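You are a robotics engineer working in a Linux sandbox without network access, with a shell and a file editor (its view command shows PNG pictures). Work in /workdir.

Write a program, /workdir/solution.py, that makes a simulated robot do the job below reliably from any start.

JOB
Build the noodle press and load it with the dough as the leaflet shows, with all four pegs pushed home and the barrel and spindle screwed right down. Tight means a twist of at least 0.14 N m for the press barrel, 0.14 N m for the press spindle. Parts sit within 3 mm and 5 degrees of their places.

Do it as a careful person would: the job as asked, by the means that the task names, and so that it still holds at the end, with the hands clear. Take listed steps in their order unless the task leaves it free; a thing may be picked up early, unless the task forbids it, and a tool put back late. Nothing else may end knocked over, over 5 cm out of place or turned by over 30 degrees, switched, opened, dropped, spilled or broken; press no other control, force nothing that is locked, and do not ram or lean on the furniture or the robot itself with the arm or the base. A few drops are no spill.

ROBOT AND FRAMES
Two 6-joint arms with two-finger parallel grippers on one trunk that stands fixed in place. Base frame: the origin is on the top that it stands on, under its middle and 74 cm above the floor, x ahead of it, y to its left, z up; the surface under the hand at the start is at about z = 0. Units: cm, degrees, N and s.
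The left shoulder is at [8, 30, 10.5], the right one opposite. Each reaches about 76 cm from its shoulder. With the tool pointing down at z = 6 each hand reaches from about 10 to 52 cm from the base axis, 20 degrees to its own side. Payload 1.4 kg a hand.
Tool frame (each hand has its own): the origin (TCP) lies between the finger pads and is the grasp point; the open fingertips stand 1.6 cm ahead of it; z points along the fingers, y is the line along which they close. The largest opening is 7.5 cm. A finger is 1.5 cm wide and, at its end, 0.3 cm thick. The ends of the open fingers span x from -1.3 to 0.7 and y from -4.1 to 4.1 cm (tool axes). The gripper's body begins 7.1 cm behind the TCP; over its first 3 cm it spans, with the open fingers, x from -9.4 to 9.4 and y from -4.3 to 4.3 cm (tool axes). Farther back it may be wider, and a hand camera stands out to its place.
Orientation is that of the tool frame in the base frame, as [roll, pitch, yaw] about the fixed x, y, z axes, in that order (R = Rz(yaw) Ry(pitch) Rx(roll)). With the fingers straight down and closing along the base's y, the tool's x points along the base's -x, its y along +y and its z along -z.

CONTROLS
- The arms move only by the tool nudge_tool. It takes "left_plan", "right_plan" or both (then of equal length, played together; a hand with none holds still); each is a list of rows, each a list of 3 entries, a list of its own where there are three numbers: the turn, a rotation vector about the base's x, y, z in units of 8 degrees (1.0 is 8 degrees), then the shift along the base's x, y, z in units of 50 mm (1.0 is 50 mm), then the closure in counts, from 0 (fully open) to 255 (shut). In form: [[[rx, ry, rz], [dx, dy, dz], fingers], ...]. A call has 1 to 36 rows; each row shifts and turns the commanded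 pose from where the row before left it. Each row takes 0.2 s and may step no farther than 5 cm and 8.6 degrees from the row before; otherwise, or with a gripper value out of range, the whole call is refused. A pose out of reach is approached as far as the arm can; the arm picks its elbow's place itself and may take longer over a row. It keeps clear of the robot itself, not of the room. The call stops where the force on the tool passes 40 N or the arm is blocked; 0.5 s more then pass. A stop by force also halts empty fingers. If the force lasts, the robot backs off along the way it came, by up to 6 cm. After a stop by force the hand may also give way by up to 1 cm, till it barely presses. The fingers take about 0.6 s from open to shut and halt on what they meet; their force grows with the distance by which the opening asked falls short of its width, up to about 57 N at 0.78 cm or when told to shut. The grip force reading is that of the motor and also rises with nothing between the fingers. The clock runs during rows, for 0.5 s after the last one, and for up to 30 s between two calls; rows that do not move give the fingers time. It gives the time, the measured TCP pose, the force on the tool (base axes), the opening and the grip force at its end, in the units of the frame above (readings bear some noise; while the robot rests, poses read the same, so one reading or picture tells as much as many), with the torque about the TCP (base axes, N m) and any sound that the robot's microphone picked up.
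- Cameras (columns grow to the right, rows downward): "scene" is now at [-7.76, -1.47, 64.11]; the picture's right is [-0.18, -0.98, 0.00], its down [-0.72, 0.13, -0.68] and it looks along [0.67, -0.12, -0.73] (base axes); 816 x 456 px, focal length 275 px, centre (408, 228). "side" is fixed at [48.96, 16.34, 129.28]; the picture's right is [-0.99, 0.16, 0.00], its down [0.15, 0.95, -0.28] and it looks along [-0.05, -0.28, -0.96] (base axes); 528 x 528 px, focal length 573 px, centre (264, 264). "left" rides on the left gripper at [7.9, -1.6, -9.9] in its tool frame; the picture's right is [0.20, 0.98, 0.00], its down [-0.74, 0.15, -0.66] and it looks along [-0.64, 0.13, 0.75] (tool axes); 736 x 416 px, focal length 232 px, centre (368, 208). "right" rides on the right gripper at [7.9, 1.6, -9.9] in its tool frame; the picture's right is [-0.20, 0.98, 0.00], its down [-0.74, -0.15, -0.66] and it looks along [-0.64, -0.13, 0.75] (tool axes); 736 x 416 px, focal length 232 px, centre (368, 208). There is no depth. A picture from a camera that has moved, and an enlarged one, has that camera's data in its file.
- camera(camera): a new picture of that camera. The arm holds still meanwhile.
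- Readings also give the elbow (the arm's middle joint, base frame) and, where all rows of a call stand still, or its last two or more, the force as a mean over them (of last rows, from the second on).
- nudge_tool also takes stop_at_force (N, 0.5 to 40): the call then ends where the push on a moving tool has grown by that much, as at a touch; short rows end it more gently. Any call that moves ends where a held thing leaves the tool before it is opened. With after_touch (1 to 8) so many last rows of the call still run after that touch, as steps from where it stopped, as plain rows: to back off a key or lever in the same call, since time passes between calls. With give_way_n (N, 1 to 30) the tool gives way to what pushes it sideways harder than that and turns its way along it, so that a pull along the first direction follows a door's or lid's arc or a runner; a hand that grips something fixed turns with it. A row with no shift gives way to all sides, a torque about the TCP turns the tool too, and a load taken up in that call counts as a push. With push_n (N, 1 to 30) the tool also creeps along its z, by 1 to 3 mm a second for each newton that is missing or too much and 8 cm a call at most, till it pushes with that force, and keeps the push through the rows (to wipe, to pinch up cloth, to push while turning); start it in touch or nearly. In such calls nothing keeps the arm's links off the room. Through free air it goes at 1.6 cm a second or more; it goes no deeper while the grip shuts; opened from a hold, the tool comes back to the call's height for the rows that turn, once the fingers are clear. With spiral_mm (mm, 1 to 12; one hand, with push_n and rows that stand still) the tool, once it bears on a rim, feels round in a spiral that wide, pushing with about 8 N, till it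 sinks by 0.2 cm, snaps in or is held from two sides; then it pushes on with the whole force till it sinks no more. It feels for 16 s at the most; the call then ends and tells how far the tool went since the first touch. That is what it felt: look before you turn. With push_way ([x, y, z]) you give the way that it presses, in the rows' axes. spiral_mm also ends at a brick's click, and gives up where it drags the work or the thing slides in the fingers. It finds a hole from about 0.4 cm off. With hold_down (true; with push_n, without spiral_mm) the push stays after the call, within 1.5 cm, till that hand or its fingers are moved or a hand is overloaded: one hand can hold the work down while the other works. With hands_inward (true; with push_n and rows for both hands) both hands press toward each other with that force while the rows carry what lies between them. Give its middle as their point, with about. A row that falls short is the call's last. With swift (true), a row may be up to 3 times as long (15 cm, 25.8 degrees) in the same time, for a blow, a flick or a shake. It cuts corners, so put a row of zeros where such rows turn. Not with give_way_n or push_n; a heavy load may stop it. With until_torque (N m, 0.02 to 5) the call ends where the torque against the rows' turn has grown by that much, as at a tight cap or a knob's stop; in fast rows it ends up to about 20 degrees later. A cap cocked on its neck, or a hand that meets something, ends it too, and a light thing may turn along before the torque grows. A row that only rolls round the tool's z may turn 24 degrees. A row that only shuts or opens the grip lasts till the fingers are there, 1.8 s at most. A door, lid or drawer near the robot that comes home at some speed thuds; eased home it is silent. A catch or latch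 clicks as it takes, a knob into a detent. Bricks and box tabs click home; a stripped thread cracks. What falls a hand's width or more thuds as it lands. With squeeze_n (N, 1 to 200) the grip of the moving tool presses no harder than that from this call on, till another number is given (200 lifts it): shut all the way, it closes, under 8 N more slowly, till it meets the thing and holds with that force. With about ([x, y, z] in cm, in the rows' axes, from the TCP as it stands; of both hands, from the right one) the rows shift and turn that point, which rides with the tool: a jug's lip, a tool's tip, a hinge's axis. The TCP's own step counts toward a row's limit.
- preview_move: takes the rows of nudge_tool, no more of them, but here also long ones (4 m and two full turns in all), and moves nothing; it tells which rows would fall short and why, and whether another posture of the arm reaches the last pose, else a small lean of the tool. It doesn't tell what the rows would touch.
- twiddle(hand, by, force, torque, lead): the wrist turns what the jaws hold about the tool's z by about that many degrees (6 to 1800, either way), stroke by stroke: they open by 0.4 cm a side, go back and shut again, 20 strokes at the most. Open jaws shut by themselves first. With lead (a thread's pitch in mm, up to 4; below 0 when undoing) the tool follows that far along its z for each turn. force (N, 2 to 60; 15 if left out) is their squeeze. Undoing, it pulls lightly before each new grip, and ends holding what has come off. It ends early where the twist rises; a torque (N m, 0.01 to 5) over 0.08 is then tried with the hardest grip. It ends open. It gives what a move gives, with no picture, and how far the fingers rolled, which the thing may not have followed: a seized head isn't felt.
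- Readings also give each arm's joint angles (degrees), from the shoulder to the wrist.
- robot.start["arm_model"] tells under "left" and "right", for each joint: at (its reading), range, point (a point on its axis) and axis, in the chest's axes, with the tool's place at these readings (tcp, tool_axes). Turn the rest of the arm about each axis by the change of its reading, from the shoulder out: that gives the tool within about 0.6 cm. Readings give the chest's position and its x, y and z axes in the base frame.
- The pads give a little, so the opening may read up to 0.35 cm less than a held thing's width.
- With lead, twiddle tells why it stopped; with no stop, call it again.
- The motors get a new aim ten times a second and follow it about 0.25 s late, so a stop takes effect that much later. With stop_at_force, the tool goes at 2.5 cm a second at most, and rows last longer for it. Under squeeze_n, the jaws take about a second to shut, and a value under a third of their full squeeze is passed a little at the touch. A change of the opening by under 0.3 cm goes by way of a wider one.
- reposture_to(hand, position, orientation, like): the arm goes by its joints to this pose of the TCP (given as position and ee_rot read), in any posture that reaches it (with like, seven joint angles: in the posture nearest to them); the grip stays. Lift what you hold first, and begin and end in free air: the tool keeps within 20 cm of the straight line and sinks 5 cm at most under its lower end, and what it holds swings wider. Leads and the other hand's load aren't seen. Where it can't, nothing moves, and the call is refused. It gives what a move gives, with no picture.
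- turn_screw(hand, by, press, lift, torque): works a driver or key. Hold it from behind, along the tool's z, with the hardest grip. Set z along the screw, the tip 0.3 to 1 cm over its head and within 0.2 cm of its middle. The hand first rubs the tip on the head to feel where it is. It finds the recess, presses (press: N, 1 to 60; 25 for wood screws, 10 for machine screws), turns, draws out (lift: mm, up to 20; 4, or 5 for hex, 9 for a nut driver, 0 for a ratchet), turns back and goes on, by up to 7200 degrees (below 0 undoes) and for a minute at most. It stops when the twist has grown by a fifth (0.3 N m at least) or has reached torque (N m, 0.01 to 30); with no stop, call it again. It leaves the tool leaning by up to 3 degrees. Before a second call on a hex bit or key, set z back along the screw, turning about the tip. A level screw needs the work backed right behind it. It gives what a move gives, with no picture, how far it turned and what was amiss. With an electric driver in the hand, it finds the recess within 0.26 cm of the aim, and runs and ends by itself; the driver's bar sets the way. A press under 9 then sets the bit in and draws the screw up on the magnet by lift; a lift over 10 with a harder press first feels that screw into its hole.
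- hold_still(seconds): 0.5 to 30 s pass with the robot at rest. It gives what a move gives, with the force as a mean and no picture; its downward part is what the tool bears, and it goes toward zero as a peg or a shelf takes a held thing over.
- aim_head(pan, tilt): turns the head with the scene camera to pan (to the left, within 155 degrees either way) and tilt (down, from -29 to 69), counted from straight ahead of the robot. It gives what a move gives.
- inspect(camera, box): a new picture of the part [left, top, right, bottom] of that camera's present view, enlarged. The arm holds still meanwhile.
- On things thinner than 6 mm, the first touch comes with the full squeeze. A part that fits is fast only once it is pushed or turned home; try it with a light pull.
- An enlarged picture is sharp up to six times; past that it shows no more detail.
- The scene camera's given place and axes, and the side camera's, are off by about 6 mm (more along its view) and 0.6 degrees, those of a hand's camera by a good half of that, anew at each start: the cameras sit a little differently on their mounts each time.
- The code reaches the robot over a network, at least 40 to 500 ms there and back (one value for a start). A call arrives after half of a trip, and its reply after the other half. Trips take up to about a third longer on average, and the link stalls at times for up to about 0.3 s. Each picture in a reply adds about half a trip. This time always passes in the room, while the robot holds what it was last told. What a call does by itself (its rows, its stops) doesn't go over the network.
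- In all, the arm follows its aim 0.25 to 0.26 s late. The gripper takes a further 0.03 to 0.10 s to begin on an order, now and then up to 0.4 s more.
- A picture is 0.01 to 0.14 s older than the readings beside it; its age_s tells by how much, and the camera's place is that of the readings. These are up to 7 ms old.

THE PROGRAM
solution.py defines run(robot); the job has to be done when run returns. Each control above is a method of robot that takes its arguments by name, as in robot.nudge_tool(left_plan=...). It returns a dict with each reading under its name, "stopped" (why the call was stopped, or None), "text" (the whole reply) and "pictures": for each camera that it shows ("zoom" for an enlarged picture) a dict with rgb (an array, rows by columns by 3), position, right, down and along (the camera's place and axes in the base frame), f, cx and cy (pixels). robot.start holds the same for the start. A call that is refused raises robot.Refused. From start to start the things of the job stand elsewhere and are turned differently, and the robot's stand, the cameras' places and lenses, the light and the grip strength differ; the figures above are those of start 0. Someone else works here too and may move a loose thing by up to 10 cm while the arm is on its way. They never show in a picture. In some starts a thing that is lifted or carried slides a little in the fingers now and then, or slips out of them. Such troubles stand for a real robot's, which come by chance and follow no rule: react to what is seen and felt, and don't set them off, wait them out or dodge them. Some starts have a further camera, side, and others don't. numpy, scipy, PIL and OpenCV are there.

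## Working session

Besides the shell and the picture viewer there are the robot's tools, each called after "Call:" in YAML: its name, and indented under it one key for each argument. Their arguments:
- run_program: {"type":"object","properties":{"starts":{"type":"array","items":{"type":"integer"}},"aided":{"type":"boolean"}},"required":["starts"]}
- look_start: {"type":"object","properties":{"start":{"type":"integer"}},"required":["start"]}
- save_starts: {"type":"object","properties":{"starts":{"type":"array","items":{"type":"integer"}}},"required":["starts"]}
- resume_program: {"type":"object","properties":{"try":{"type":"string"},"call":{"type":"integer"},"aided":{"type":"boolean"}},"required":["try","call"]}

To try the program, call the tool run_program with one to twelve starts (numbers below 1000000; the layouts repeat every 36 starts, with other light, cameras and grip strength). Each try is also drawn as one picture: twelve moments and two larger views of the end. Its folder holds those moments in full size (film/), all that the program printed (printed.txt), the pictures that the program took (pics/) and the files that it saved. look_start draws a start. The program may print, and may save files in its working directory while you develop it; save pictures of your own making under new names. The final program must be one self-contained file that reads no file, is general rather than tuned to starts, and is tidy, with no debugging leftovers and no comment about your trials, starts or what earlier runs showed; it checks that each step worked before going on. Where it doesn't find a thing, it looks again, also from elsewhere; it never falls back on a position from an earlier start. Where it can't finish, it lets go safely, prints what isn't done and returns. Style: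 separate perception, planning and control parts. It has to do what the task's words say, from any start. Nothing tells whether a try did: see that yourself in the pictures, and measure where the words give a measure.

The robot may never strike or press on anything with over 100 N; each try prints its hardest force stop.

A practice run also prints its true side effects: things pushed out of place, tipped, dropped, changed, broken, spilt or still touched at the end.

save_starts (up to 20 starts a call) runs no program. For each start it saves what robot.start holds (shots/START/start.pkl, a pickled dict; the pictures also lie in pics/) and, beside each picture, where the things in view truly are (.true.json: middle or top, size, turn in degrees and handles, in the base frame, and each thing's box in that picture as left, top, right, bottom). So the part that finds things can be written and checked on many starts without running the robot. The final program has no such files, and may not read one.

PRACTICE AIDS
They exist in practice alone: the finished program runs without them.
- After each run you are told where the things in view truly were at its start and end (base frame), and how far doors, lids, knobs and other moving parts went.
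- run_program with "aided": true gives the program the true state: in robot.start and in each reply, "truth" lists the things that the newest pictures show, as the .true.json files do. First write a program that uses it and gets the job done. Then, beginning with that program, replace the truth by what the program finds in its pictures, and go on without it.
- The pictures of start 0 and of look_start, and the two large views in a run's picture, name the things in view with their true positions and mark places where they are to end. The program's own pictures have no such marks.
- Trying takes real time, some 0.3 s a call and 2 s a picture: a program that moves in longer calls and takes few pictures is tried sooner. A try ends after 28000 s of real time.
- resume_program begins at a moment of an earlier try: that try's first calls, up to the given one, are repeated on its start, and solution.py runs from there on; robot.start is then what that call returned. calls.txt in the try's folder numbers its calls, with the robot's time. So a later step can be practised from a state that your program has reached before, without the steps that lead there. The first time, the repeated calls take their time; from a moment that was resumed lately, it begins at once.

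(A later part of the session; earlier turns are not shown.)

```bash
cd /workdir; cat src/10_* src/20_* src/22_* src/25_*
```

```text
"""Builds the noodle press of the leaflet and loads it with the dough.

The file has these parts: geometry, models, perception, planning, control, and the job.
Units are cm, degrees and N; a pose is a 4 x 4 matrix in the robot's base frame.
"""
import copy
import itertools
from collections import namedtuple

import cv2
import numpy as np
from scipy.sparse.csgraph import dijkstra
from scipy.spatial import ConvexHull
from scipy.spatial.transform import Rotation

# ======================================================================
# Geometry
# ======================================================================

RAD = np.pi / 180
UP = np.array([0.0, 0.0, 1.0])
ORIGIN = np.eye(4)


def _turn_about(axis, degrees):
    i, j = (axis + 1) % 3, (axis + 2) % 3
    angle = np.asarray(degrees, float) * RAD
    T = np.zeros(angle.shape + (4, 4))
    T[..., axis, axis] = T[..., 3, 3] = 1
    T[..., i, i] = T[..., j, j] = np.cos(angle)
    T[..., j, i] = np.sin(angle)
    T[..., i, j] = -T[..., j, i]
    return T


def rot_x(degrees):
    return _turn_about(0, degrees)


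def rot_y(degrees):
    return _turn_about(1, degrees)


def rot_z(degrees):
    return _turn_about(2, degrees)


def shift(x, y=None, z=None):
    """The pose that only shifts: by three numbers, a vector, or an array of vectors."""
    vector = np.asarray(x if y is None else (x, y, z), float)
    T = np.tile(ORIGIN, vector.shape[:-1] + (1, 1))
    T[..., :3, 3] = vector
    return T


def inverse(T):
    out = np.zeros_like(T)
    out[..., :3, :3] = T[..., :3, :3].swapaxes(-1, -2)
    out[..., :3, 3:] = -out[..., :3, :3] @ T[..., :3, 3:]
    out[..., 3, 3] = 1
    return out


def apply(T, points):
    """Points carried by a pose, or by each of many poses."""
    turned = np.asarray(points, float) @ T[..., :3, :3].swapaxes(-1, -2)
    return turned + (T[:3, 3] if T.ndim == 2 else T[..., None, :3, 3])


def unit(v):
    v = np.asarray(v, float)
    return v / np.maximum(np.linalg.norm(v, axis=-1, keepdims=True), 1e-9)


def length(v):
    return float(np.linalg.norm(v))


def wrap(degrees, period=360.0):
    return (degrees + period / 2) % period - period / 2


def azimuth(v):
    return float(np.arctan2(v[1], v[0]) / RAD)


def yaw_of(T):
    return azimuth(T[:3, 0])


def angle_between(a, b):
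    return float(np.arccos(np.clip(unit(a) @ unit(b), -1, 1)) / RAD)


def tilt_of(T):
    return angle_between(T[:3, 2], UP)


def level(T):
    """The pose with the same origin and heading, standing upright."""
    return shift(T[:3, 3]) @ rot_z(yaw_of(T))


def moved(T, step):
    """T turned about its origin by step[:3] (radians) and shifted by step[3:]; either may be many."""
    step = np.asarray(step, float)
    turn = Rotation.from_rotvec(step[..., :3].copy()).as_matrix() @ T[..., :3, :3]
    out = shift(T[..., :3, 3] + step[..., 3:])
    out[..., :3, :3] = turn
    return out


def step_between(A, B):
    """The step that moves pose A to pose B."""
    turn = Rotation.from_matrix(B[..., :3, :3] @ A[..., :3, :3].swapaxes(-1, -2)).as_rotvec()
    return np.concatenate([turn, B[..., :3, 3] - A[..., :3, 3]], -1)


def distance_between(A, B):
    """How far two poses lie apart: cm and degrees."""
    step = step_between(A, B)
    return length(step[3:]), length(step[:3]) / RAD


def straight(A, B, spacing=1.0):
    """Poses on the straight way from A to B, without A; three degrees count as one cm."""
    move, turn = distance_between(A, B)
    count = int(max(move, turn / 3) / spacing) + 1
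    return moved(A, np.outer(np.arange(1, count + 1) / count, step_between(A, B)))


def turned_about(point, axis, degrees):
    """The motion, or motions, that turn the world about an axis through a point."""
    turn = np.multiply.outer(np.asarray(degrees, float) * RAD, np.r_[unit(axis), 0, 0, 0])
    return moved(shift(point), turn) @ shift(-np.asarray(point, float))


def spread(turn, move):
    """Covariance of a step from standard deviations in degrees and cm."""
    return np.diag(np.r_[np.broadcast_to(turn, 3) * RAD, np.broadcast_to(move, 3)] ** 2)


def carried_over(cov, offset):
    """The covariance of a step for a point that lies at an offset from the one that it is given for."""
    lever = np.eye(6)
    lever[3:, :3] = np.cross(np.eye(3), offset).T
    return lever @ cov @ lever.T


def along(corners, spacing):
    """Points on a chain of straight lines, no farther apart than spacing."""
    corners = np.asarray(corners, float)
    pieces = [np.linspace(a, b, int(length((b - a)[:3]) / spacing) + 1, endpoint=False)
              for a, b in zip(corners, corners[1:])]
    return np.concatenate(pieces + [corners[-1:]])


# ======================================================================
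# Models: shapes
# ======================================================================

def rectangle(hx, hy, z, x=0.0, y=0.0):
    return np.array([[x - hx, y - hy, z], [x + hx, y - hy, z], [x + hx, y + hy, z], [x - hx, y + hy, z]])


class Shape:
    """A rigid thing: convex solids, and the edges that a camera sees on it."""

    def __init__(self, spacing=0.3):
        self.spacing = spacing
        self.corners = []          # vertices of each convex solid
        self.planes = []           # its faces as rows (normal, offset)
        self.points = np.zeros((0, 3))
        self.tangents = np.zeros((0, 3))
        self.weights = np.zeros(0)
        self.cones = []            # (frame, r0, z0, r1, z1, spacing): their outlines depend on the view
        self._bounds = []

    def solid(self, corners):
        corners = np.asarray(corners, float)
        self.corners.append(corners)
        self.planes.append(np.unique(np.round(ConvexHull(corners).equations, 5), axis=0))
        return self

    def block(self, low, high):
        return self.solid(list(itertools.product(*zip(low, high))))

    def _stack(self, rims, heights):
        """One solid for each run of rims between two steps."""
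        cuts = [0] + [k + 1 for k in range(len(rims) - 1) if heights[k + 1] == heights[k]] + [len(rims)]
        for a, b in zip(cuts, cuts[1:]):
            self.solid(np.concatenate(rims[a:b]))

    def mark(self, points, tangents, weight):
        points = np.asarray(points, float)
        self.points = np.r_[self.points, points]
        self.tangents = np.r_[self.tangents, np.broadcast_to(tangents, points.shape)]
        self.weights = np.r_[self.weights, np.full(len(points), weight)]

    def line(self, a, b, weight=1.0):
        a, b = np.asarray(a, float), np.asarray(b, float)
        if length(b - a) > 0.2:
            count = int(np.ceil(np.clip(length(b - a) / self.spacing, 1, 30)))
            self.mark(a + np.outer((np.arange(count) + 0.5) / count, b - a), unit(b - a), weight)

    def loop(self, corners, weight=1.0):
        for a, b in zip(corners, np.roll(corners, -1, axis=0)):
            self.line(a, b, weight)

    def ring(self, radius, z, weight=1.0, frame=ORIGIN):
        count = int(np.clip(2 * np.pi * radius / self.spacing, 16, 80))
        angle = np.arange(count) * 2 * np.pi / count
        c, s = np.cos(angle), np.sin(angle)
        self.mark(apply(frame, np.c_[radius * c, radius * s, np.full(count, z)]),
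                  np.c_[-s, c, 0 * c] @ frame[:3, :3].T, weight)

    def loft(self, sections, frame=ORIGIN, weight=1.0):
        """A square bar from sections (z, half width along x, half width along y)."""
        rims = [apply(frame, rectangle(hx, hy, z)) for z, hx, hy in sections]
        for k, rim in enumerate(rims):
            near = [sections[n] for n in (k - 1, k + 1) if 0 <= n < len(sections)]
            for side in range(4):
                across = 2 if side % 2 == 0 else 1
                flush = len(near) == 2 and all(n[across] == sections[k][across] for n in near)
                if not flush:
                    self.line(rim[side], rim[(side + 1) % 4], weight * (1.0 if len(near) == 1 else 0.4))
        for lower, upper in zip(rims, rims[1:]):
            for a, b in zip(lower, upper):
                self.line(a, b, weight)
        self._stack(rims, [section[0] for section in sections])
        return self

    def lathe(self, profile, frame=ORIGIN):
        """A turned body from profile points (radius, z, weight of the ring there)."""
        circle = rot_z(np.arange(16) * 22.5)[:, :3, 0]
        for radius, z, weight in profile:
            if weight:
                self.ring(radius, z, weight, frame)
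        for (r0, z0, _), (r1, z1, _) in zip(profile, profile[1:]):
            if z1 - z0 > 0.35:
                self.cones.append((frame, r0, z0, r1, z1, self.spacing))
        self._stack([apply(frame, circle * r + UP * z) for r, z, _ in profile], [p[1] for p in profile])
        return self

    def joined(self, other, T):
        """A new shape of this one and another that stands in it at T."""
        both, back = Shape(), inverse(T)
        both.corners = self.corners + [apply(T, corners) for corners in other.corners]
        both.planes = self.planes + [planes @ back for planes in other.planes]
        both.points = np.r_[self.points, apply(T, other.points)]
        both.tangents = np.r_[self.tangents, other.tangents @ T[:3, :3].T]
        both.weights = np.r_[self.weights, other.weights]
        both.cones = self.cones + [(T @ cone[0],) + cone[1:] for cone in other.cones]
        return both

    def edges(self, eye):
        """Points, tangents and weights of the edges and outlines for an eye in the shape's frame."""
        points, tangents, weights = [self.points], [self.tangents], [self.weights]
        for frame, r0, z0, r1, z1, spacing in self.cones:
            e = apply(inverse(frame), eye)
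            cosine = (r0 + (r1 - r0) / (z1 - z0) * (e[2] - z0)) / max(length(e[:2]), 1e-6)
            if abs(cosine) < 0.98:
                count = int(np.ceil(np.hypot(z1 - z0, r1 - r0) / spacing))
                for side in (-1, 1):
                    angle = np.arctan2(e[1], e[0]) + side * np.arccos(cosine)
                    out = np.array([np.cos(angle), np.sin(angle), 0])
                    a, b = apply(frame, [out * r0 + UP * z0, out * r1 + UP * z1])
                    points.append(a + np.outer((np.arange(count) + 0.5) / count, b - a))
                    tangents.append(np.tile(unit(b - a), (count, 1)))
                    weights.append(np.ones(count))
        return np.concatenate(points), np.concatenate(tangents), np.concatenate(weights)

    def on_outline(self, eye, points, tangents):
        side = 0.06 * unit(np.cross(tangents, points - eye))
        left, right = (self.hides(eye, eye + 3 * (points + s * side - eye), 0.0) for s in (1, -1))
        return left != right

    def visible_edges(self, eye, count):
        """About count edge points that the eye sees; those of the outline weigh most."""
        points, tangents, weights = self.edges(eye)
        seen = np.flatnonzero(~self.hides(eye, points))
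        seen = seen[::len(seen) // count + 1]
        points, tangents = points[seen], tangents[seen]
        return points, tangents, np.where(self.on_outline(eye, points, tangents), 1.0, 0.6 * weights[seen])

    def hides(self, eye, points, grow=-0.02):
        """Which points lie behind the shape for this eye; all in the shape's frame."""
        hidden = np.zeros(len(points), bool)
        rays = points - eye
        heading = unit(rays)
        for planes, (centre, radius) in zip(self.planes, self.bounds()):
            aside = (centre - eye) @ (centre - eye) - (heading @ (centre - eye)) ** 2
            near = np.flatnonzero(aside < (radius + 2 * abs(grow)) ** 2)
            if len(near):
                start = planes[:, :3] @ eye + planes[:, 3] - grow
                rate = rays[near] @ planes[:, :3].T
                with np.errstate(divide='ignore', invalid='ignore'):
                    cross = -start / rate
                enter = np.where(rate < 0, cross, 0).max(1)
                leave = np.where(rate >= 0, cross, 1).min(1)
                hidden[near] |= np.maximum(enter, 0) < np.minimum(leave, 1)
        return hidden

    def bounds(self):
        """A ball round each solid."""
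        for corners in self.corners[len(self._bounds):]:
            centre = (corners.min(0) + corners.max(0)) / 2
            self._bounds.append((centre, np.linalg.norm(corners - centre, axis=1).max()))
        return self._bounds

    def vertices(self):
        return np.concatenate(self.corners)

    def middle(self):
        vertices = self.vertices()
        return (vertices.min(0) + vertices.max(0)) / 2

    def skin(self, spacing):
        """Evenly spread points on the edges and faces, to test the shape against others."""
        pool = [self.vertices(), self.points, self.core(400, 1.0)]
        kept = []
        for point in np.concatenate(pool):
            if not kept or np.linalg.norm(np.array(kept) - point, axis=1).min() > spacing:
                kept.append(point)
        return np.array(kept)

    def core(self, count, size=0.75):
        """Points inside the solids, each shrunk to this size."""
        random = np.random.default_rng(0)
        areas = np.array([ConvexHull(corners).area for corners in self.corners])
        points = []
        for corners, share in zip(self.corners, areas / areas.sum()):
            a, b = corners[random.integers(len(corners), size=(2, int(count * share) + 1))]
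            mixed = a + (b - a) * random.random((len(a), 1))
            points.append(corners.mean(0) + size * (mixed - corners.mean(0)))
        return np.concatenate(points)


class Obstacles:
    """Convex solids in the base frame."""
    FAR = 3.0

    def __init__(self, bodies):
        corners = [apply(T, points) for shape, T in bodies for points in shape.corners]
        self.planes = [planes @ inverse(T) for shape, T in bodies for planes in shape.planes]
        self.low = np.array([points.min(0) for points in corners]).reshape(-1, 3)
        self.high = np.array([points.max(0) for points in corners]).reshape(-1, 3)

    def gap(self, centres, radii=0.0):
        """For each row of balls, the least gap to the solids, up to FAR."""
        gaps = np.full(len(centres), self.FAR)
        reach = self.FAR + np.max(radii)
        low, high = centres.min(1) - reach, centres.max(1) + reach
        near = np.all((low[:, None] < self.high) & (high[:, None] > self.low), -1)
        for k in np.flatnonzero(near.any(0)):
            rows, planes = near[:, k], self.planes[k].astype(np.float32)
            points = centres[rows].astype(np.float32)
            outside = (planes[:, :3] @ points.reshape(-1, 3).T + planes[:, 3:]).max(0).reshape(len(points), -1)
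            gaps[rows] = np.minimum(gaps[rows], (outside - radii).min(1))
        return gaps


# ======================================================================
# Models: the hand and the arm
# ======================================================================

OPEN = 7.5
FINGER_FRONT = [(0.65, 1.55, 0.3), (0.6, -1.2, 0.8), (0.6, -5.2, 2.45), (0.6, -6.2, 2.5)]    # x, z, thickness
< truncated lines 369-400 >
...7, -3.6), (-5.0, 2.3, -5.0)], 1.3))
    return np.concatenate(chains)


FINGER_POINTS = _finger_points()
PALM_BALLS = np.concatenate([      # x, y, z, radius
    along([(0, -3.6, -7.2, 1), (0, 3.6, -7.2, 1), (-8.7, 3.6, -7.2, 1), (-8.7, -3.6, -7.2, 1),
           (-1.5, -3.6, -7.2, 1)], 2),
    along([(-4.4, 0, -10, 3.3), (-4.4, 0, -17, 3.3)], 2.5), [(-8, 0, -9.2, 2)]])
LINK_BALLS = {      # by the joint that carries them
    1: along([(0, 0, 13, 4.3), (-1, 0, 26.4, 5.2)], 5),
    2: along([(-5, 0, 1, 4.8), (-6, 0, 12, 3.9), (-6, 0, 24.5, 3.9)], 4),
    3: np.array([(0, 0, 3.5, 4.0), (0, 0, 7.4, 3.8), (-4.5, 0, 7.4, 3.9), (-7.5, 0, 7.4, 3.9)])}


def camera_balls(place):
    """Balls round a hand camera at this place in the tool frame, and round its stalk."""
    centre = np.asarray(place) + [0.7, 0, -0.8]
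    return np.r_[along([(0, 0, -11.8, 0.9), np.r_[centre + [-1.5, 0, -0.3], 0.9]], 2), [np.r_[centre, 1.7]]]


class Linkage:
    """One arm's six joints, as its motors read them."""
    LOW = np.array([-148.0, -88, 2, -88, 2, -118])
    HIGH = np.array([173.0, 118, 175, 88, 178, 118])
    UPPER_ARM, FOREARM, WRIST = 26.4, np.array([-6, 0, 24.5]), 7.4
    TOOL = np.array([4.4, 0, 16.62])
    CROOK = np.arctan2(6, 24.5) / RAD

    def __init__(self, side):
        self.sign = 1 if side == 'left' else -1
        self.foot = np.array([6, 30 * self.sign, 10.5])

    def frames(self, q):
        """The frame behind each joint, and the tool's, for one posture or many."""
        q, s = np.asarray(q, float), self.sign
        frames = [shift(self.foot) @ rot_z(-s * q[..., 0])]
        for link in (shift(2, 0, 0) @ rot_y(q[..., 1]), shift(0, 0, self.UPPER_ARM) @ rot_y(q[..., 2]),
                     shift(self.FOREARM) @ rot_y(q[..., 3]), shift(0, 0, self.WRIST) @ rot_x(s * (90 - q[..., 4])),
                     rot_z(-s * q[..., 5]), shift(self.TOOL)):
            frames.append(frames[-1] @ link)
        return frames

    def tool(self, q):
        return self.frames(q)[-1]

    def axes(self, q):
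        """Direction and a point of each joint's axis, and the tool's pose."""
        frames = self.frames(q)
        picks = zip(frames, (2, 1, 1, 1, 0, 2), (-self.sign, 1, 1, 1, -self.sign, -self.sign))
        directions = np.stack([sign * frame[..., :3, column] for frame, column, sign in picks], -2)
        return directions, np.stack([frame[..., :3, 3] for frame in frames[:6]], -2), frames[6]

    def solve(self, T):
        """Joint angles for tool poses; not numbers where the arm is too short."""
        wrist = T[..., :3, 3] - T[..., :3, :3] @ self.TOOL - self.foot
        heading = np.arctan2(wrist[..., 1], wrist[..., 0]) / RAD
        M = rot_z(-heading) @ T
        swing = np.arcsin(np.clip(-M[..., 1, 2], -1, 1)) / RAD
        pitch = (np.arctan2(M[..., 0, 2], M[..., 2, 2]) / RAD + 60) % 360 - 60
        N = rot_x(-swing) @ rot_y(-pitch) @ M
        roll = np.arctan2(N[..., 1, 0], N[..., 0, 0]) / RAD
        out = np.hypot(wrist[..., 0], wrist[..., 1]) - 2 - self.WRIST * np.sin(pitch * RAD)
        up = wrist[..., 2] - self.WRIST * np.cos(pitch * RAD)
        a, b = self.UPPER_ARM, length(self.FOREARM)
        with np.errstate(invalid='ignore'):
            bend = np.arccos((out ** 2 + up ** 2 - a * a - b * b) / (2 * a * b))
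        shoulder = (np.arctan2(out, up) - np.arctan2(b * np.sin(bend), a + b * np.cos(bend))) / RAD
        elbow = bend / RAD + self.CROOK
        return np.stack([-self.sign * heading, shoulder, elbow, pitch - shoulder - elbow,
                         90 - self.sign * swing, -self.sign * roll], -1)

    def margin(self, q):
        """Degrees left to the nearest limit or singular posture."""
        lean = np.cumsum(q[..., 1:4], -1) * RAD
        out = (2 + self.UPPER_ARM * np.sin(lean[..., 0]) + self.WRIST * np.sin(lean[..., 2])
               + length(self.FOREARM) * np.sin(lean[..., 1] - self.CROOK * RAD))
        free = np.minimum(q - self.LOW, self.HIGH - q).min(-1)
        free = np.min([free, q[..., 2] - self.CROOK - 10, 2 * (out - 9), 84 - abs(q[..., 4] - 90)], 0)
        return np.nan_to_num(free, nan=-99.0)

    def gravity(self, q, load):
        """About the torque (N m) of the arm's weight and of a load (N) at each joint."""
        directions, points, tool = self.axes(q)
        tip = tool[..., :3, 3]
        weights = [(1, points[..., 1:3, :].mean(-2), 12.8), (2, points[..., 2:4, :].mean(-2), 9.8),
                   (3, points[..., 3:5, :].mean(-2), 4.4), (4, points[..., 4, :], 3.9),
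                   (5, tip - 9 * tool[..., :3, 2], 6.4), (5, tip, load)]
        torque = np.zeros(points.shape[:-1])
        for joint, centre, weight in weights:
            lever = np.cross(centre[..., None, :] - points, -UP * weight) / 100
            torque[..., :joint + 1] += np.sum(lever * directions, -1)[..., :joint + 1]
        return torque


# ======================================================================
# Models: the parts of the press, where they go, and what else is on the table
# ======================================================================

Grip = namedtuple('Grip', 'pose width cost')


def hand_at(point, heading, tilt, pad=(0.1, 0.9)):
    """The tool, leaning toward heading by tilt and closing level, with this spot (x, z) of its pads at point."""
    return shift(point) @ rot_z(heading) @ rot_y(180 - tilt) @ shift(-pad[0], 0, -pad[1])


def tips_at(x, floor, heading, tilt):
    """Like hand_at, above the point (x, 0), with the fingertips reaching down to floor."""
    T = hand_at((x, 0, 0), heading, tilt)
    lowest = apply(T, [(x, 0, z) for x, z, _ in (FINGER_FRONT[0], FINGER_BACK[0])])[:, 2].min()
    return shift(0, 0, floor - lowest) @ T


class Kind:
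    """A sort of thing. period is its symmetry about z in degrees, 0 if it is round."""

    def __init__(self, name, shape, colour, period, grips=(), lying=(), weight=0.0, squeeze=200.0):
        self.name, self.shape, self.colour, self.period = name, shape, colour, period
        self.weight, self.squeeze = weight, squeeze
        self.grips = list(grips)
        self.turns = rot_z(np.arange(0, 360, period or 15))
        self.rests = [ORIGIN] + [self.laid(turn) for turn in lying]
        self.skin = shape.skin(max(0.9, np.ptp(shape.vertices(), axis=0).max() / 14))
        self.core = shape.core(30)
        self.bulk = length(np.ptp(shape.vertices(), axis=0))

    def laid(self, turn):
        """The thing turned so, with its lowest point on a surface and its middle over the origin."""
        middle = apply(turn, self.shape.middle())
        return shift(-middle[0], -middle[1], -apply(turn, self.shape.vertices())[:, 2].min()) @ turn


POST_X = 8.0
BASE_TOP, TENON = 2.7, 2.0
BED_Z, BEAM_Z, POST_TOP = 8.8, 21.4, 26.0
BED_TOP, BEAM_TOP = BED_Z + 1.7, BEAM_Z + 2.0
COLLAR_TOP = BED_Z + 2.57
DIE_Z = COLLAR_TOP - 0.54
DOUGH_Z = DIE_Z + 1.5
PLUNGER_Z = DOUGH_Z + 2.8
BARREL_TOP = BED_TOP + 6.2


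def board(half_width, height, slot):
    shape = Shape(0.5).loft([(0, 11.5, half_width), (height, 11.5, half_width)])
    for side in (-1, 1):
        shape.loop(rectangle(0.86, slot, height, side * POST_X), 1.6)
    shape.spacing = 0.3
    return shape


def make_base():
    shape = board(5.5, BASE_TOP, 1.56).lathe([(3.5, BASE_TOP, 0.2), (3.5, 3.2, 0.25)])
    grips = [Grip(tips_at(0, BASE_TOP + 0.05, heading, tilt), 7.0, (tilt / 25) ** 2)
             for heading in range(0, 360, 15) for tilt in (0, 10, 20, 30, 40)]
    return Kind('base', shape, 'red wood', 180, grips, weight=6.7)


def make_post():
    shape = Shape(0.4).loft([(0, 0.5, 1.2), (0.4, 0.8, 1.5), (TENON, 0.8, 1.5), (TENON, 0.8, 2.79), (8.1, 0.8, 2.79),
                             (8.1, 0.8, 1.8), (20.2, 0.8, 1.8), (20.7, 0.8, 1.5), (20.7, 0.8, 1.2), (24.8, 0.8, 1.2),
                             (25.3, 0.5, 0.9)])
    for x, z in itertools.product((-0.8, 0.8), (9.86, 22.68)):
        shape.loop([(x, -0.54, z), (x, 0.54, z), (x, 0.54, z + 1.1), (x, -0.54, z + 1.1)], 1.6)
    grips = [Grip(hand_at((0, 0, z), 90, tilt, (0, -0.3)), 1.6, abs(tilt - 60) / 60 + abs(z - 12.5) / 10)
             for z in (12.5, 16) for tilt in (50, 62, 75, 90)]
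    grips += [Grip(hand_at((0, 0, 12.5), 0, tilt, (0.2, 1.1)), 3.6, 2 + abs(tilt - 75) / 60)
              for tilt in (55, 70, 90, 110)]
    return Kind('post', shape, 'pale wood', 180, grips, [rot_y(90)], weight=1.0)


def make_bowl():
    shape = Shape(0.35).lathe([(2.95, 0, 1), (4.73, 2.24, 0.15), (5.0, 4.4, 1.6)])
    wall = shift(4.8, 0, 3.6) @ rot_y(7) @ shift(0, 0, -3.6)
    grips = [Grip(wall @ tips_at(0, 2.8, heading, tilt), 0.3, abs(tilt) / 40)
             for heading in (-90, 90) for tilt in (0, 15, 30, 42)]
    return Kind('bowl', shape, 'steel', 0, grips, weight=0.8, squeeze=30)


def make_bed():
    shape = board(2.8, 1.7, 1.88).lathe([(1.95, 1.7, 0.8), (1.95, 2.57, 1.5)])
    shape.ring(1.6, 2.57, 1.5)
    grips = [Grip(tips_at(0, 1.78, heading, tilt), 3.9, abs(heading - 90) / 90)
             for heading in range(0, 180, 15) for tilt in (0, 20, 35, 41, 47)]
    return Kind('bed', shape, 'red wood', 180, grips, weight=2.2)


def make_beam():
    shape = board(2.1, 2.0, 1.27)
    shape.ring(1.4, 2.0, 1.5)
    shape.ring(0.75, 2.0, 1.5)
    grips = [Grip(tips_at(x, 0.35, 0, tilt), 4.2, abs(x) / 3)
             for x in (0, -2.5) for tilt in (-15, 0, 20, 35, 41, 46)]
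    return Kind('beam', shape, 'red wood', 180, grips, [rot_x(90)], weight=1.9)


def make_peg():
    shape = Shape(0.2).loft([(0.03, 0.77, 0.77), (1.77, 0.77, 0.77)], shift(-1.6, 0, 0), 0.25)
    shape.loft([(-0.83, 0.46, 0.47), (1.7, 0.46, 0.47), (2.4, 0.26, 0.26)], shift(0, 0, 0.46) @ rot_y(90), 0.25)
    grips = [Grip(tips_at(-1.7, 0.3, 0, tilt), 1.55, 0) for tilt in (-15, 0, 20, 35, 43, 47)]
    grips += [Grip(tips_at(-1.6, 0.3, 180, tilt), 1.55, 0.3) for tilt in (-15, 0, 20, 35)]
    grips += [Grip(tips_at(-1.6, 1.02, heading, tilt), 1.55, 0.6) for heading in (-90, 90) for tilt in (32, 40, 47)]
    return Kind('peg', shape, 'dark wood', 360, grips, [rot_x(90), rot_x(-90), rot_x(180)], weight=0.1)


def make_die():
    shape = Shape(0.2).lathe([(1.38, 0, 0.4), (1.57, 0.2, 0.4), (1.57, 0.54, 0), (1.95, 0.54, 1), (1.95, 1.35, 0.4),
                              (1.8, 1.5, 0.6)])
    grips = [Grip(tips_at(0, 0.65, 0, tilt), 3.9, abs(tilt - 15) / 40) for tilt in (0, 15, 30, 42)]
    return Kind('die', shape, 'brass', 0, grips, [rot_y(180)], weight=1.0, squeeze=30)


def make_barrel():
    shape = Shape(0.25).lathe([(2.4, 0, 1), (2.4, 6.2, 1)])
    shape.ring(2.15, 6.2, 1.5)
    grips = [Grip(tips_at(0, 3.4, 0, tilt), 4.8, abs(tilt - 35) / 40) for tilt in (0, 20, 35, 45, 55)]
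    return Kind('barrel', shape, 'brass', 0, grips, [rot_y(90), rot_y(180)], weight=2.4, squeeze=30)


def make_dough():
    shape = Shape(0.2).lathe([(1.49, 0, 0.3), (1.8, 0.3, 0.6), (1.8, 2.5, 0.6), (1.49, 2.8, 0.6)])
    grips = [Grip(tips_at(0, 1.3, 0, tilt), 3.6, abs(tilt - 25) / 40) for tilt in (0, 20, 32, 45)]
    return Kind('dough', shape, 'white', 0, grips, [rot_y(90)], weight=0.3, squeeze=3.5)


def make_plunger():
    shape = Shape(0.2).lathe([(1.72, 0, 0.3), (1.9, 0.18, 0.6), (1.9, 1.4, 1), (1.0, 1.4, 0.4), (1.0, 4.6, 0.4),
                              (0.8, 4.8, 0.4)])
    grips = [Grip(tips_at(0, 2.6, 0, tilt), 2.0, abs(tilt - 25) / 40) for tilt in (0, 20, 32, 45, 55)]
    return Kind('plunger', shape, 'pale wood', 0, grips, [rot_y(105), rot_y(180)], weight=0.2, squeeze=25)


def make_spindle():
    shape = Shape(0.25).lathe([(0.65, 0, 1), (0.65, 5.5, 0), (1.5, 5.5, 1), (1.5, 7.5, 0.5), (1.3, 7.7, 0.6)])
    shape.spacing = 0.12
    for side in (-1, 1):
        shape.lathe([(0.4, 1.45, 0.4), (0.4, 3.0, 1)], shift(0, 0, 6.6) @ rot_y(90 * side))
    grips = [Grip(tips_at(0, 5.6, heading, tilt), 3.0, abs(heading) / 40)
             for heading in (-20, 0, 20) for tilt in (0, 20, 38, 46, 54)]
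    grips += [Grip(hand_at((0, 0, 3.0), 90, tilt), 1.3, 2) for tilt in (70, 85, 100)]
    return Kind('spindle', shape, 'brass', 180, grips, [rot_x(90)], weight=2.0)


TRAY_FLOOR, TRAY_RIM = 0.5, 1.3


def make_tray(name):
    """A tray with its block; the leaflet stands behind the one for the fittings."""
    shape = Shape(1.0)
    for side in (-1, 1):
        shape.block((12.3 * side, -16.7, 0), (12.72 * side, 16.7, TRAY_RIM - 0.1))
        shape.block((-12.7, 16.3 * side, 0), (12.7, 16.72 * side, TRAY_RIM - 0.1))
        for x, y, z in ((12.88, 16.87, TRAY_RIM), (12.75, 16.78, 0.05)):
            shape.line((x * side, -15, z), (x * side, 15, z), 1.5)
            shape.line((-11, y * side, z), (11, y * side, z), 1.5)
    shape.spacing = 0.6
    if name == 'frame tray':
        shape.loft([(TRAY_FLOOR, 8, 3), (2.6, 8, 3)], shift(0, 11, 0), 0.5)
    else:
        shape.loft([(TRAY_FLOOR, 2.2, 2.2), (3.1, 2.2, 2.2)], shift(7.5, 11, 0), 0.5)
    kind = Kind(name, shape, 'tray wood', 360)
    kind.core = np.array([(x, y, TRAY_FLOOR) for x in np.linspace(-11, 11, 6) for y in np.linspace(-15, 15, 7)])
    return kind


BASE, POST, BOWL, BED, BEAM, PEG = make_base(), make_post(), make_bowl(), make_bed(), make_beam(), make_peg()
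DIE, BARREL, DOUGH, PLUNGER, SPINDLE = make_die(), make_barrel(), make_dough(), make_plunger(), make_spindle()
FRAME_TRAY, FITTINGS_TRAY = make_tray('frame tray'), make_tray('fittings tray')
KIT = {BASE: 1, BED: 1, BEAM: 1, POST: 2, BOWL: 1, BARREL: 1, DIE: 1, SPINDLE: 1, DOUGH: 1, PLUNGER: 1, PEG: 4}


class Seat:
    """A part's place in the base's frame.

    The part comes from the direction entry, meets the press when it is travel cm away,
    and stays in the hand till it is drop cm away."""

    def __init__(self, name, kind, pose, entry, travel, drop):
        self.name, self.kind, self.pose = name, kind, pose
        self.entry, self.travel, self.drop = entry, travel, drop


def seat_from_above(name, kind, x, z, meets, drop=0.0):
    return Seat(name, kind, shift(x, 0, z), UP, meets - z, drop)


def peg_seat(name, side, z):
    pose = shift(side * POST_X, 0, z) @ rot_z(90 + 90 * side)
    return Seat(name, PEG, pose, np.array([side, 0.0, 0.0]), 3.2, 2.15)


LEAFLET_ORDER = [
    seat_from_above('first post', POST, -POST_X, BASE_TOP - TENON, BASE_TOP),
    seat_from_above('second post', POST, POST_X, BASE_TOP - TENON, BASE_TOP),
    seat_from_above('bowl', BOWL, 0, BASE_TOP, BASE_TOP + 0.5),
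    seat_from_above('bed', BED, 0, BED_Z, POST_TOP),
    peg_seat('first lower peg', -1, BED_TOP),
    peg_seat('second lower peg', 1, BED_TOP),
    seat_from_above('die', DIE, 0, DIE_Z, COLLAR_TOP),
    seat_from_above('barrel', BARREL, 0, BED_TOP, DOUGH_Z),
    seat_from_above('dough', DOUGH, 0, DOUGH_Z, BARREL_TOP, BARREL_TOP - DOUGH_Z - 1.1),
    seat_from_above('plunger', PLUNGER, 0, PLUNGER_Z, BARREL_TOP),
    seat_from_above('beam', BEAM, 0, BEAM_Z, POST_TOP),
    peg_seat('first upper peg', -1, BEAM_TOP),
    peg_seat('second upper peg', 1, BEAM_TOP),
    seat_from_above('spindle', SPINDLE, 0, PLUNGER_Z + 4.8, BEAM_TOP, 2.5)]
```

```bash
cd /workdir; sed -n 1,42p src/22_*; cat src/28_* src/30_*
```

```text
# ======================================================================
# Models: the hand and the arm
# ======================================================================

OPEN = 7.5
FINGER_FRONT = [(0.65, 1.55, 0.3), (0.6, -1.2, 0.8), (0.6, -5.2, 2.45), (0.6, -6.2, 2.5)]    # x, z, thickness
FINGER_BACK = [(-0.45, 1.55, 0.3), (-1.4, 0.5, 0.4), (-3.0, -1.25, 0.7), (-6.0, -3.6, 1.6), (-9.4, -4.8, 2.4)]


def finger_outline():
    """The edges of the open fingers that their own camera sees against the background."""
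    shape = Shape(0.17)
    for side in (-1, 1):
        for chain in ([(0.594, 0.405, 1.0), (0.623, 0.785, -1.216), (0.597, 2.461, -5.2)],
                      [(-1.4, 0.009, 0.515), (-3.0, 0.106, -1.253), (-5.0, 0.252, -3.5)]):
            points = (np.array(chain) + [0, OPEN / 2, 0]) * [1, side, 1]
                shape.line(a, b)
        shape.mark([[0.703, side * (OPEN / 2 + 0.214), 1.39]], [0, 1, 0], 4.0)
    shape.corners.append(shape.points)
    return shape


def hand_shape(opening):
    """The hand's bulk, as far as it hides things from cameras."""
    shape = Shape().block((-9.5, -4.4, -8.2), (0.8, 4.4, -6.2)).block((-7.6, -3.2, -20), (-1.2, 3.2, -8.2))
    for side in (-1, 1):
        for outline in (FINGER_FRONT[:2] + FINGER_BACK[:3], FINGER_FRONT[1:] + FINGER_BACK[2:]):
            shape.solid([(x, side * (opening / 2 + t * k), z) for x, z, t in outline for k in (0, 1)])
    return shape


def _finger_points():
    """Points on the edges of the finger on the side of +y, with the hand shut."""
    chains = [along([(x, k * t, z) for x, z, t in edge], spacing)
              for edge, spacing in ((FINGER_FRONT, 1.0), (FINGER_BACK, 1.1)) for k in (0, 1)]
    chains.append(along([(0.6, 2.5, -6), (-9.4, 2.5, -6)], 1.5))
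    chains.append(along([(-1.0, 0.75, -1.0), (-3.0, 1.7, -3.6), (-5.0, 2.3, -5.0)], 1.3))
    return np.concatenate(chains)



class Estimate:
    """A pose with the covariance of its error; without one it counts as known."""

    def __init__(self, T, cov=None):
        self.T = T.copy()
        self.cov = cov


class Thing(Estimate):
    """A thing on the table. The base's shape grows as parts are added to it."""

    def __init__(self, kind, T):
        super().__init__(T)
        self.kind, self.shape = kind, kind.shape

    @property
    def centre(self):
        return apply(self.T, self.kind.shape.middle())

    def bottom(self):
        return apply(self.T, self.shape.vertices())[:, 2].min()

    def upright(self):
        return tilt_of(self.T) < 20


def make_feet():
    shape = Shape()
    for y in (-30, 30):
        shape.block((1.5, y - 10.3, 0), (10.5, y + 10.3, 2)).lathe([(5.2, 0, 0), (5.2, 14, 0)], shift(6, y, 0))
    return shape


ARM_FEET = make_feet()
WALL = Shape().block((70, -150, -5), (90, 150, 100))
CAMERA_POLE = Shape().lathe([(6.0, 0, 0), (6.0, 4, 0), (3.0, 4, 0), (3.0, 70, 0)], shift(-8, 0, 0))
FIXTURES = ARM_FEET.joined(WALL, ORIGIN).joined(CAMERA_POLE, ORIGIN)
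# The room that the leaning leaflet takes, in the frame of the fittings tray.
LEAFLET = Shape().solid([(x, y, z) for x in (-24, 24) for y, z in ((18.3, 0), (31, 30), (45, 0), (45, 30))])


class World:
    """What is known to be on the table; a part in a hand isn't among it."""

    def __init__(self):
        self.things = []
        self.seated = {}      # for each seat that is taken, its part's pose in the base's frame

    def all(self, *kinds):
        return [thing for thing in self.things if thing.kind in kinds]

    def one(self, kind):
        return next(iter(self.all(kind)), None)

    def set_seat(self, seat, T):
        """Makes a part one with the base, at this pose in its frame; None takes it off again."""
        self.seated[seat] = T
        self.seated = {seat: T for seat, T in self.seated.items() if T is not None}
        self.one(BASE).shape = self.press_shape()

    def press_shape(self):
        shape = BASE.shape
        for seat, T in self.seated.items():
            shape = shape.joined(seat.kind.shape, T)
        return shape

    def new_thing(self, kind, T):
        thing = Thing(kind, T)
        if kind is BASE:
            thing.shape = self.press_shape()
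        return thing

    def missing(self):
        """How many parts of each kind are neither on the table nor in the press."""
        known = [thing.kind for thing in self.things] + [seat.kind for seat in self.seated]
        return {kind: count - known.count(kind) for kind, count in KIT.items() if count > known.count(kind)}

    def trays(self):
        return self.all(FRAME_TRAY, FITTINGS_TRAY)

    def floor_at(self, points):
        """The height of the surface under points."""
        floor = np.zeros(np.shape(points)[:-1])
        for tray in self.trays():
            local = np.abs(apply(inverse(tray.T), points))
            floor = np.where((local[..., 0] < 12.8) & (local[..., 1] < 16.8), TRAY_FLOOR, floor)
        return floor

    def bodies(self, without=()):
        """Shape and pose of all that stands in an arm's way."""
        bodies = [(thing.shape, thing.T) for thing in self.things if thing not in without]
        return bodies + [(LEAFLET, tray.T) for tray in self.all(FITTINGS_TRAY)] + [(FIXTURES, ORIGIN)]


# ======================================================================
# Perception: fitting the models to the edges in pictures
# ======================================================================

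class View:
    """A picture with the place of the camera that took it."""
    COLOUR_AXES = np.array([[0.3, 0.5, 0.2], [1.3, -1.3, 0.0], [0.5, 0.5, -1.0]], np.float32)

    def __init__(self, picture, camera, covers=(), riders=()):
        self.rgb = picture['rgb']
        self.f = float(picture['f'])
        self.centre = np.array([picture['cx'], picture['cy']], float) - 0.5
        self.size = np.array(self.rgb.shape[1::-1])
        self.camera = camera
        self.covers = list(covers)     # (shape, pose, margin) of what may stand in the way
        self.riders = list(riders)     # the same for what rides with the camera, in its frame
        self._smooth, self._edges = {}, {}

    def seen_from(self, camera, covers):
        """The same picture in another frame."""
        other = copy.copy(self)
        other.camera, other.covers, other.riders = camera, covers, list(self.riders)
        return other

    @property
    def eye(self):
        return self.camera.T[:3, 3]

    def local(self, points):
        return (np.asarray(points, float) - self.eye) @ self.camera.T[:3, :3]

    def project(self, points):
        p = self.local(points)
        return self.centre + self.f * p[..., :2] / np.maximum(p[..., 2:], 1e-3)

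    def rays(self, pixels):
        p = (np.asarray(pixels, float) - self.centre) / self.f
        return np.concatenate([p, np.ones(p.shape[:-1] + (1,))], -1) @ self.camera.T[:3, :3].T

    def on_plane(self, pixels, z):
        rays = self.rays(pixels)
        return self.eye + rays * ((z - self.eye[2]) / np.minimum(rays[..., 2:], -1e-3))

    def inside(self, pixels, border=3):
        return np.all((pixels >= border) & (pixels <= self.size - 1 - border), -1)

    def pixels_per_cm(self, point):
        return self.f / max(self.local(point)[2], 3.0)

    def smooth(self, blur):
        """Brightness and two colour differences, blurred by about so many pixels."""
        blur = 0.7 * 1.6 ** max(0, round(np.log(max(blur, 0.7) / 0.7) / np.log(1.6)))
        if blur not in self._smooth:
            image = self.rgb.astype(np.float32) @ self.COLOUR_AXES.T
            self._smooth[blur] = cv2.GaussianBlur(image, (0, 0), blur)
        return self._smooth[blur]

    def edge_map(self, cell):
        """The edges, in cells of about so many pixels."""
        level = max(0, round(np.log(max(cell, 1)) / np.log(1.6)))
        if level not in self._edges:
            self._edges[level] = EdgeMap(self, 1.6 ** level)
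        return self._edges[level]

    def covered(self, points):
        hidden = np.zeros(len(points), bool)
        for shape, T, margin in self.covers + [(shape, self.camera.T @ T, m) for shape, T, m in self.riders]:
            back = inverse(T)
            hidden |= shape.hides(apply(back, self.eye), apply(back, points), margin)
        return hidden


class EdgeMap:
    """Coarse maps of edge strength by direction, for searching a wider area."""
    DIRECTIONS = 8

    def __init__(self, view, cell):
        self.cell = cell
        image = cv2.resize(view.smooth(0.7 * cell), None, fx=1 / cell, fy=1 / cell)
        gx, gy = (cv2.Sobel(image, cv2.CV_32F, *d) / 3 for d in ((1, 0), (0, 1)))
        xx, xy, yy = (gx * gx).sum(2), (gx * gy).sum(2), (gy * gy).sum(2)
        total = np.sqrt(xx + yy)
        maps = []
        for angle in np.arange(self.DIRECTIONS) * np.pi / self.DIRECTIONS:
            c, s = float(np.cos(angle)), float(np.sin(angle))
            aligned = (c * c * xx + 2 * c * s * xy + s * s * yy) / (xx + yy + 1e-3)
            strength = total / (total + 20) * aligned ** 3
            maps.append(np.pad(cv2.GaussianBlur(strength, (0, 0), 0.8) - 0.6 * cv2.GaussianBlur(strength, (0, 0), 4), 1))
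        self.maps = np.array(maps)

    def at(self, pixels, tangents):
        """How strong an edge there is at these pixels along these tangents."""
        cells = np.clip((pixels + 0.5) / self.cell + 1, 0, np.array(self.maps.shape[:0:-1]) - 1).astype(int)
        ways = np.round(np.arctan2(tangents[..., 0], -tangents[..., 1]) / np.pi * self.DIRECTIONS).astype(int)
        return self.maps[ways % self.DIRECTIONS, cells[..., 1], cells[..., 0]]


def sample(image, pixels):
    """The image's values at pixels given as an array of shape (rows, columns, 2)."""
    return cv2.remap(image, pixels.astype(np.float32), None, cv2.INTER_LINEAR, borderMode=cv2.BORDER_REPLICATE)


class Sight:
    """One shape as one view shows it."""
    CONTRAST = 9.0      # a step of so many grey levels counts as half an edge

    def __init__(self, view, shape, pose, others=()):
        self.view, self.shape, self.pose = view, shape, pose
        self.others = others           # (shape, estimate) of fitted things that may hide this one

    def trace(self):
        """Works out which edge points are in sight, and their normals in the picture."""
        view, T = self.view, self.pose.T
        eye = apply(inverse(T), view.eye)
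        points, tangents, weights = self.shape.edges(eye)
        world = apply(T, points)
        pixels = view.project(world)
        along = view.project(world + 0.1 * tangents @ T[:3, :3].T) - pixels
        stretch = np.linalg.norm(along, axis=1) * view.local(world)[:, 2] / (0.1 * view.f)
        keep = np.flatnonzero(view.inside(pixels) & (view.local(world)[:, 2] > 2) & (stretch > 0.15))
        keep = keep[~self.shape.hides(eye, points[keep])]
        keep = keep[~self.hidden(world[keep])]
        self.points, self.pixels = points[keep], pixels[keep]
        self.along = unit(along[keep])
        self.normals = self.along[:, ::-1] * [-1, 1]
        outline = self.shape.on_outline(eye, self.points, tangents[keep])
        self.weights = np.where(outline, 1.0, 0.6 * weights[keep]) * np.minimum(stretch[keep] + 0.2, 1)
        self.support = np.zeros(len(keep))
        return len(keep)

    def hidden(self, points):
        """Which points lie behind other things."""
        hidden = self.view.covered(points)
        for shape, other in self.others:
            back = inverse(other.T)
            hidden |= shape.hides(apply(back, self.view.eye), apply(back, points))
        return hidden

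    def search(self, reach):
        """Finds the three strongest edges within reach (pixels) across each point."""
        step = max(reach / 8, 0.6)
        count = int(np.ceil(reach / step)) + 3
        offsets = np.arange(-count, count + 1) * step
        image = self.view.smooth(step * 0.8)
        line = self.pixels[:, None] + offsets[None, :, None] * self.normals[:, None]
        values = sum(sample(image, line + k * max(step, 1.5) * self.along[:, None]) for k in (-1, 0, 1)) / 3
        rise = np.linalg.norm(values[:, 4:] + values[:, 3:-1] - values[:, 1:-3] - values[:, :-4], axis=2) / 2
        left, mid, right = rise[:, :-2], rise[:, 1:-1], rise[:, 2:]
        peaks = np.where((mid >= left) & (mid > right), mid, 0)
        fine = 0.5 * (left - right) / np.minimum(left - 2 * mid + right, -1e-3)
        best = np.argsort(-peaks, axis=1)[:, :3]
        found = np.take_along_axis(peaks, best, 1)
        self.offsets = np.take_along_axis(offsets[3:-3] + np.clip(fine, -0.5, 0.5) * step, best, 1)
        self.strengths = (found / (found + self.CONTRAST)) ** 2

    def equations(self, sigma):
        """Residuals, their weights, and their gradients with respect to the world points."""
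        view = self.view
        world = apply(self.pose.T, self.points)
        local = view.local(world)
        residuals = np.sum((view.project(world) - self.pixels) * self.normals, 1)[:, None] - self.offsets
        likely = self.strengths * np.exp(-0.5 * (residuals / sigma) ** 2)
        share = likely / (likely.sum(1, keepdims=True) + 0.08)
        self.support = share.sum(1)
        residual = (share * residuals).sum(1) / np.maximum(self.support, 1e-9)
        slope = np.c_[self.normals, -np.sum(self.normals * local[:, :2], 1) / local[:, 2]] * view.f / local[:, 2:]
        return world, residual, self.weights * self.support, slope @ view.camera.T[:3, :3].T

    def quality(self):
        """The share of the outline and of the marked edges that the picture bears out."""
        if self.weights.sum() < 6:
            return 0.0
        return float(self.weights @ self.support / self.weights.sum())

    def scale(self):
        return self.view.pixels_per_cm(apply(self.pose.T, self.shape.vertices().mean(0)))


def fit(sights, reaches=(0.4, 0.2, 0.1), priors=None):
    """Moves the unknown poses of things and cameras till the models lie on the pictures' edges.

    Each estimate ends with its new covariance. priors maps an estimate to the pose that it
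    is expected at, if that is not where it begins."""
    unknown = []
    for sight in sights:
        for estimate in (sight.pose, sight.view.camera):
            if estimate.cov is not None and estimate not in unknown:
                unknown.append(estimate)
    slot = {estimate: slice(6 * k, 6 * k + 6) for k, estimate in enumerate(unknown)}
    expected = {estimate: (priors or {}).get(estimate, estimate.T).copy() for estimate in unknown}
    stiffness = {estimate: np.linalg.inv(estimate.cov) for estimate in unknown}
    size = 6 * len(unknown)
    H = None
    for stage, reach in enumerate(reaches):
        seen = [sight for sight in sights if sight.trace()]
        pixels = [max(reach * sight.scale(), 2.4 + 1.2 * (len(reaches) - 1 - stage)) for sight in seen]
        for sight, span in zip(seen, pixels):
            sight.search(span)
        for share in (0.6, 0.45, 0.35, 0.3):
            H, g = np.zeros((size, size)), np.zeros(size)
            for estimate in unknown:
                H[slot[estimate], slot[estimate]] = stiffness[estimate]
                g[slot[estimate]] = stiffness[estimate] @ step_between(expected[estimate], estimate.T)
            for sight, span in zip(seen, pixels):
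                world, residual, weight, slope = sight.equations(share * span)
                J = np.zeros((len(world), size))
                for estimate, sign in ((sight.pose, 1), (sight.view.camera, -1)):
                    if estimate in slot:
                        J[:, slot[estimate]] = sign * np.c_[np.cross(world - estimate.T[:3, 3], slope), slope]
                weight = weight / (0.9 ** 2 + (0.04 * sight.scale()) ** 2)
                H += J.T @ (J * weight[:, None])
                g += J.T @ (weight * residual)
            if size:
                step = -np.linalg.solve(H, g)
                for estimate in unknown:
                    estimate.T = moved(estimate.T, step[slot[estimate]])
    if size:
        cov = np.linalg.inv(H)
        for estimate in unknown:
            estimate.cov = cov[slot[estimate], slot[estimate]]
    return [sight.quality() for sight in sights]


def align(sights, estimate, count=1200):
    """Searches all that its covariance allows for the pose of a camera or thing that lays the sights on edges."""
    sights = [sight for sight in sights if sight.trace()]
    if not sights:
        return
    view, random = sights[0].view, np.random.default_rng(0)
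    points = np.concatenate([apply(sight.pose.T, sight.points) for sight in sights])
    tangents, weights = (np.concatenate([getattr(sight, name) for sight in sights]) for name in ('along', 'weights'))
    chosen = random.permutation(len(points))[:350]
    points, tangents, weights = points[chosen], tangents[chosen], weights[chosen]
    root = np.linalg.cholesky(estimate.cov)

    def pixels(draws):
        motions = moved(estimate.T, draws @ root.T) @ inverse(estimate.T)
        return view.project(apply(inverse(motions) if estimate is view.camera else motions, points))

    draws = np.r_[np.zeros((1, 6)), 1.2 * random.normal(size=(count, 6))]
    scatter = np.median(np.linalg.norm(pixels(draws[:50]) - view.project(points), axis=-1))
    for width in (0.45, 0.3, 0.2, 0.12, 0.07):
        edges = view.edge_map(np.clip(0.3 * width * scatter, 1.5, 8))
        score = edges.at(pixels(draws), tangents) @ weights / (weights.sum() + 10) - 0.002 * np.sum(draws ** 2, 1)
        best = draws[np.argsort(-score)[:count // 30]]
        draws = np.r_[best, np.repeat(best, 12, 0) + width * random.normal(size=(12 * len(best), 6))]
    estimate.T = moved(estimate.T, root @ best[0])


def locate(sights, estimate, doubt, wide_doubt, reaches, good=0.74):
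    """Fits one thing to its sights; where that fits badly, a wider search may do better. Gives the quality."""
    start, results = estimate.T, []
    for wide in (False, True):
        estimate.T, estimate.cov = start, wide_doubt if wide else doubt
        if wide:
            align(sights[-1:], estimate, 400)
        results.append((fit(sights, reaches, {estimate: start})[-1] - 0.02 * wide, estimate.T))
        if results[-1][0] > good:
            break
    quality, estimate.T = max(results, key=lambda result: result[0])
    estimate.cov = None
    fit(sights, reaches[-1:])
    return quality
```

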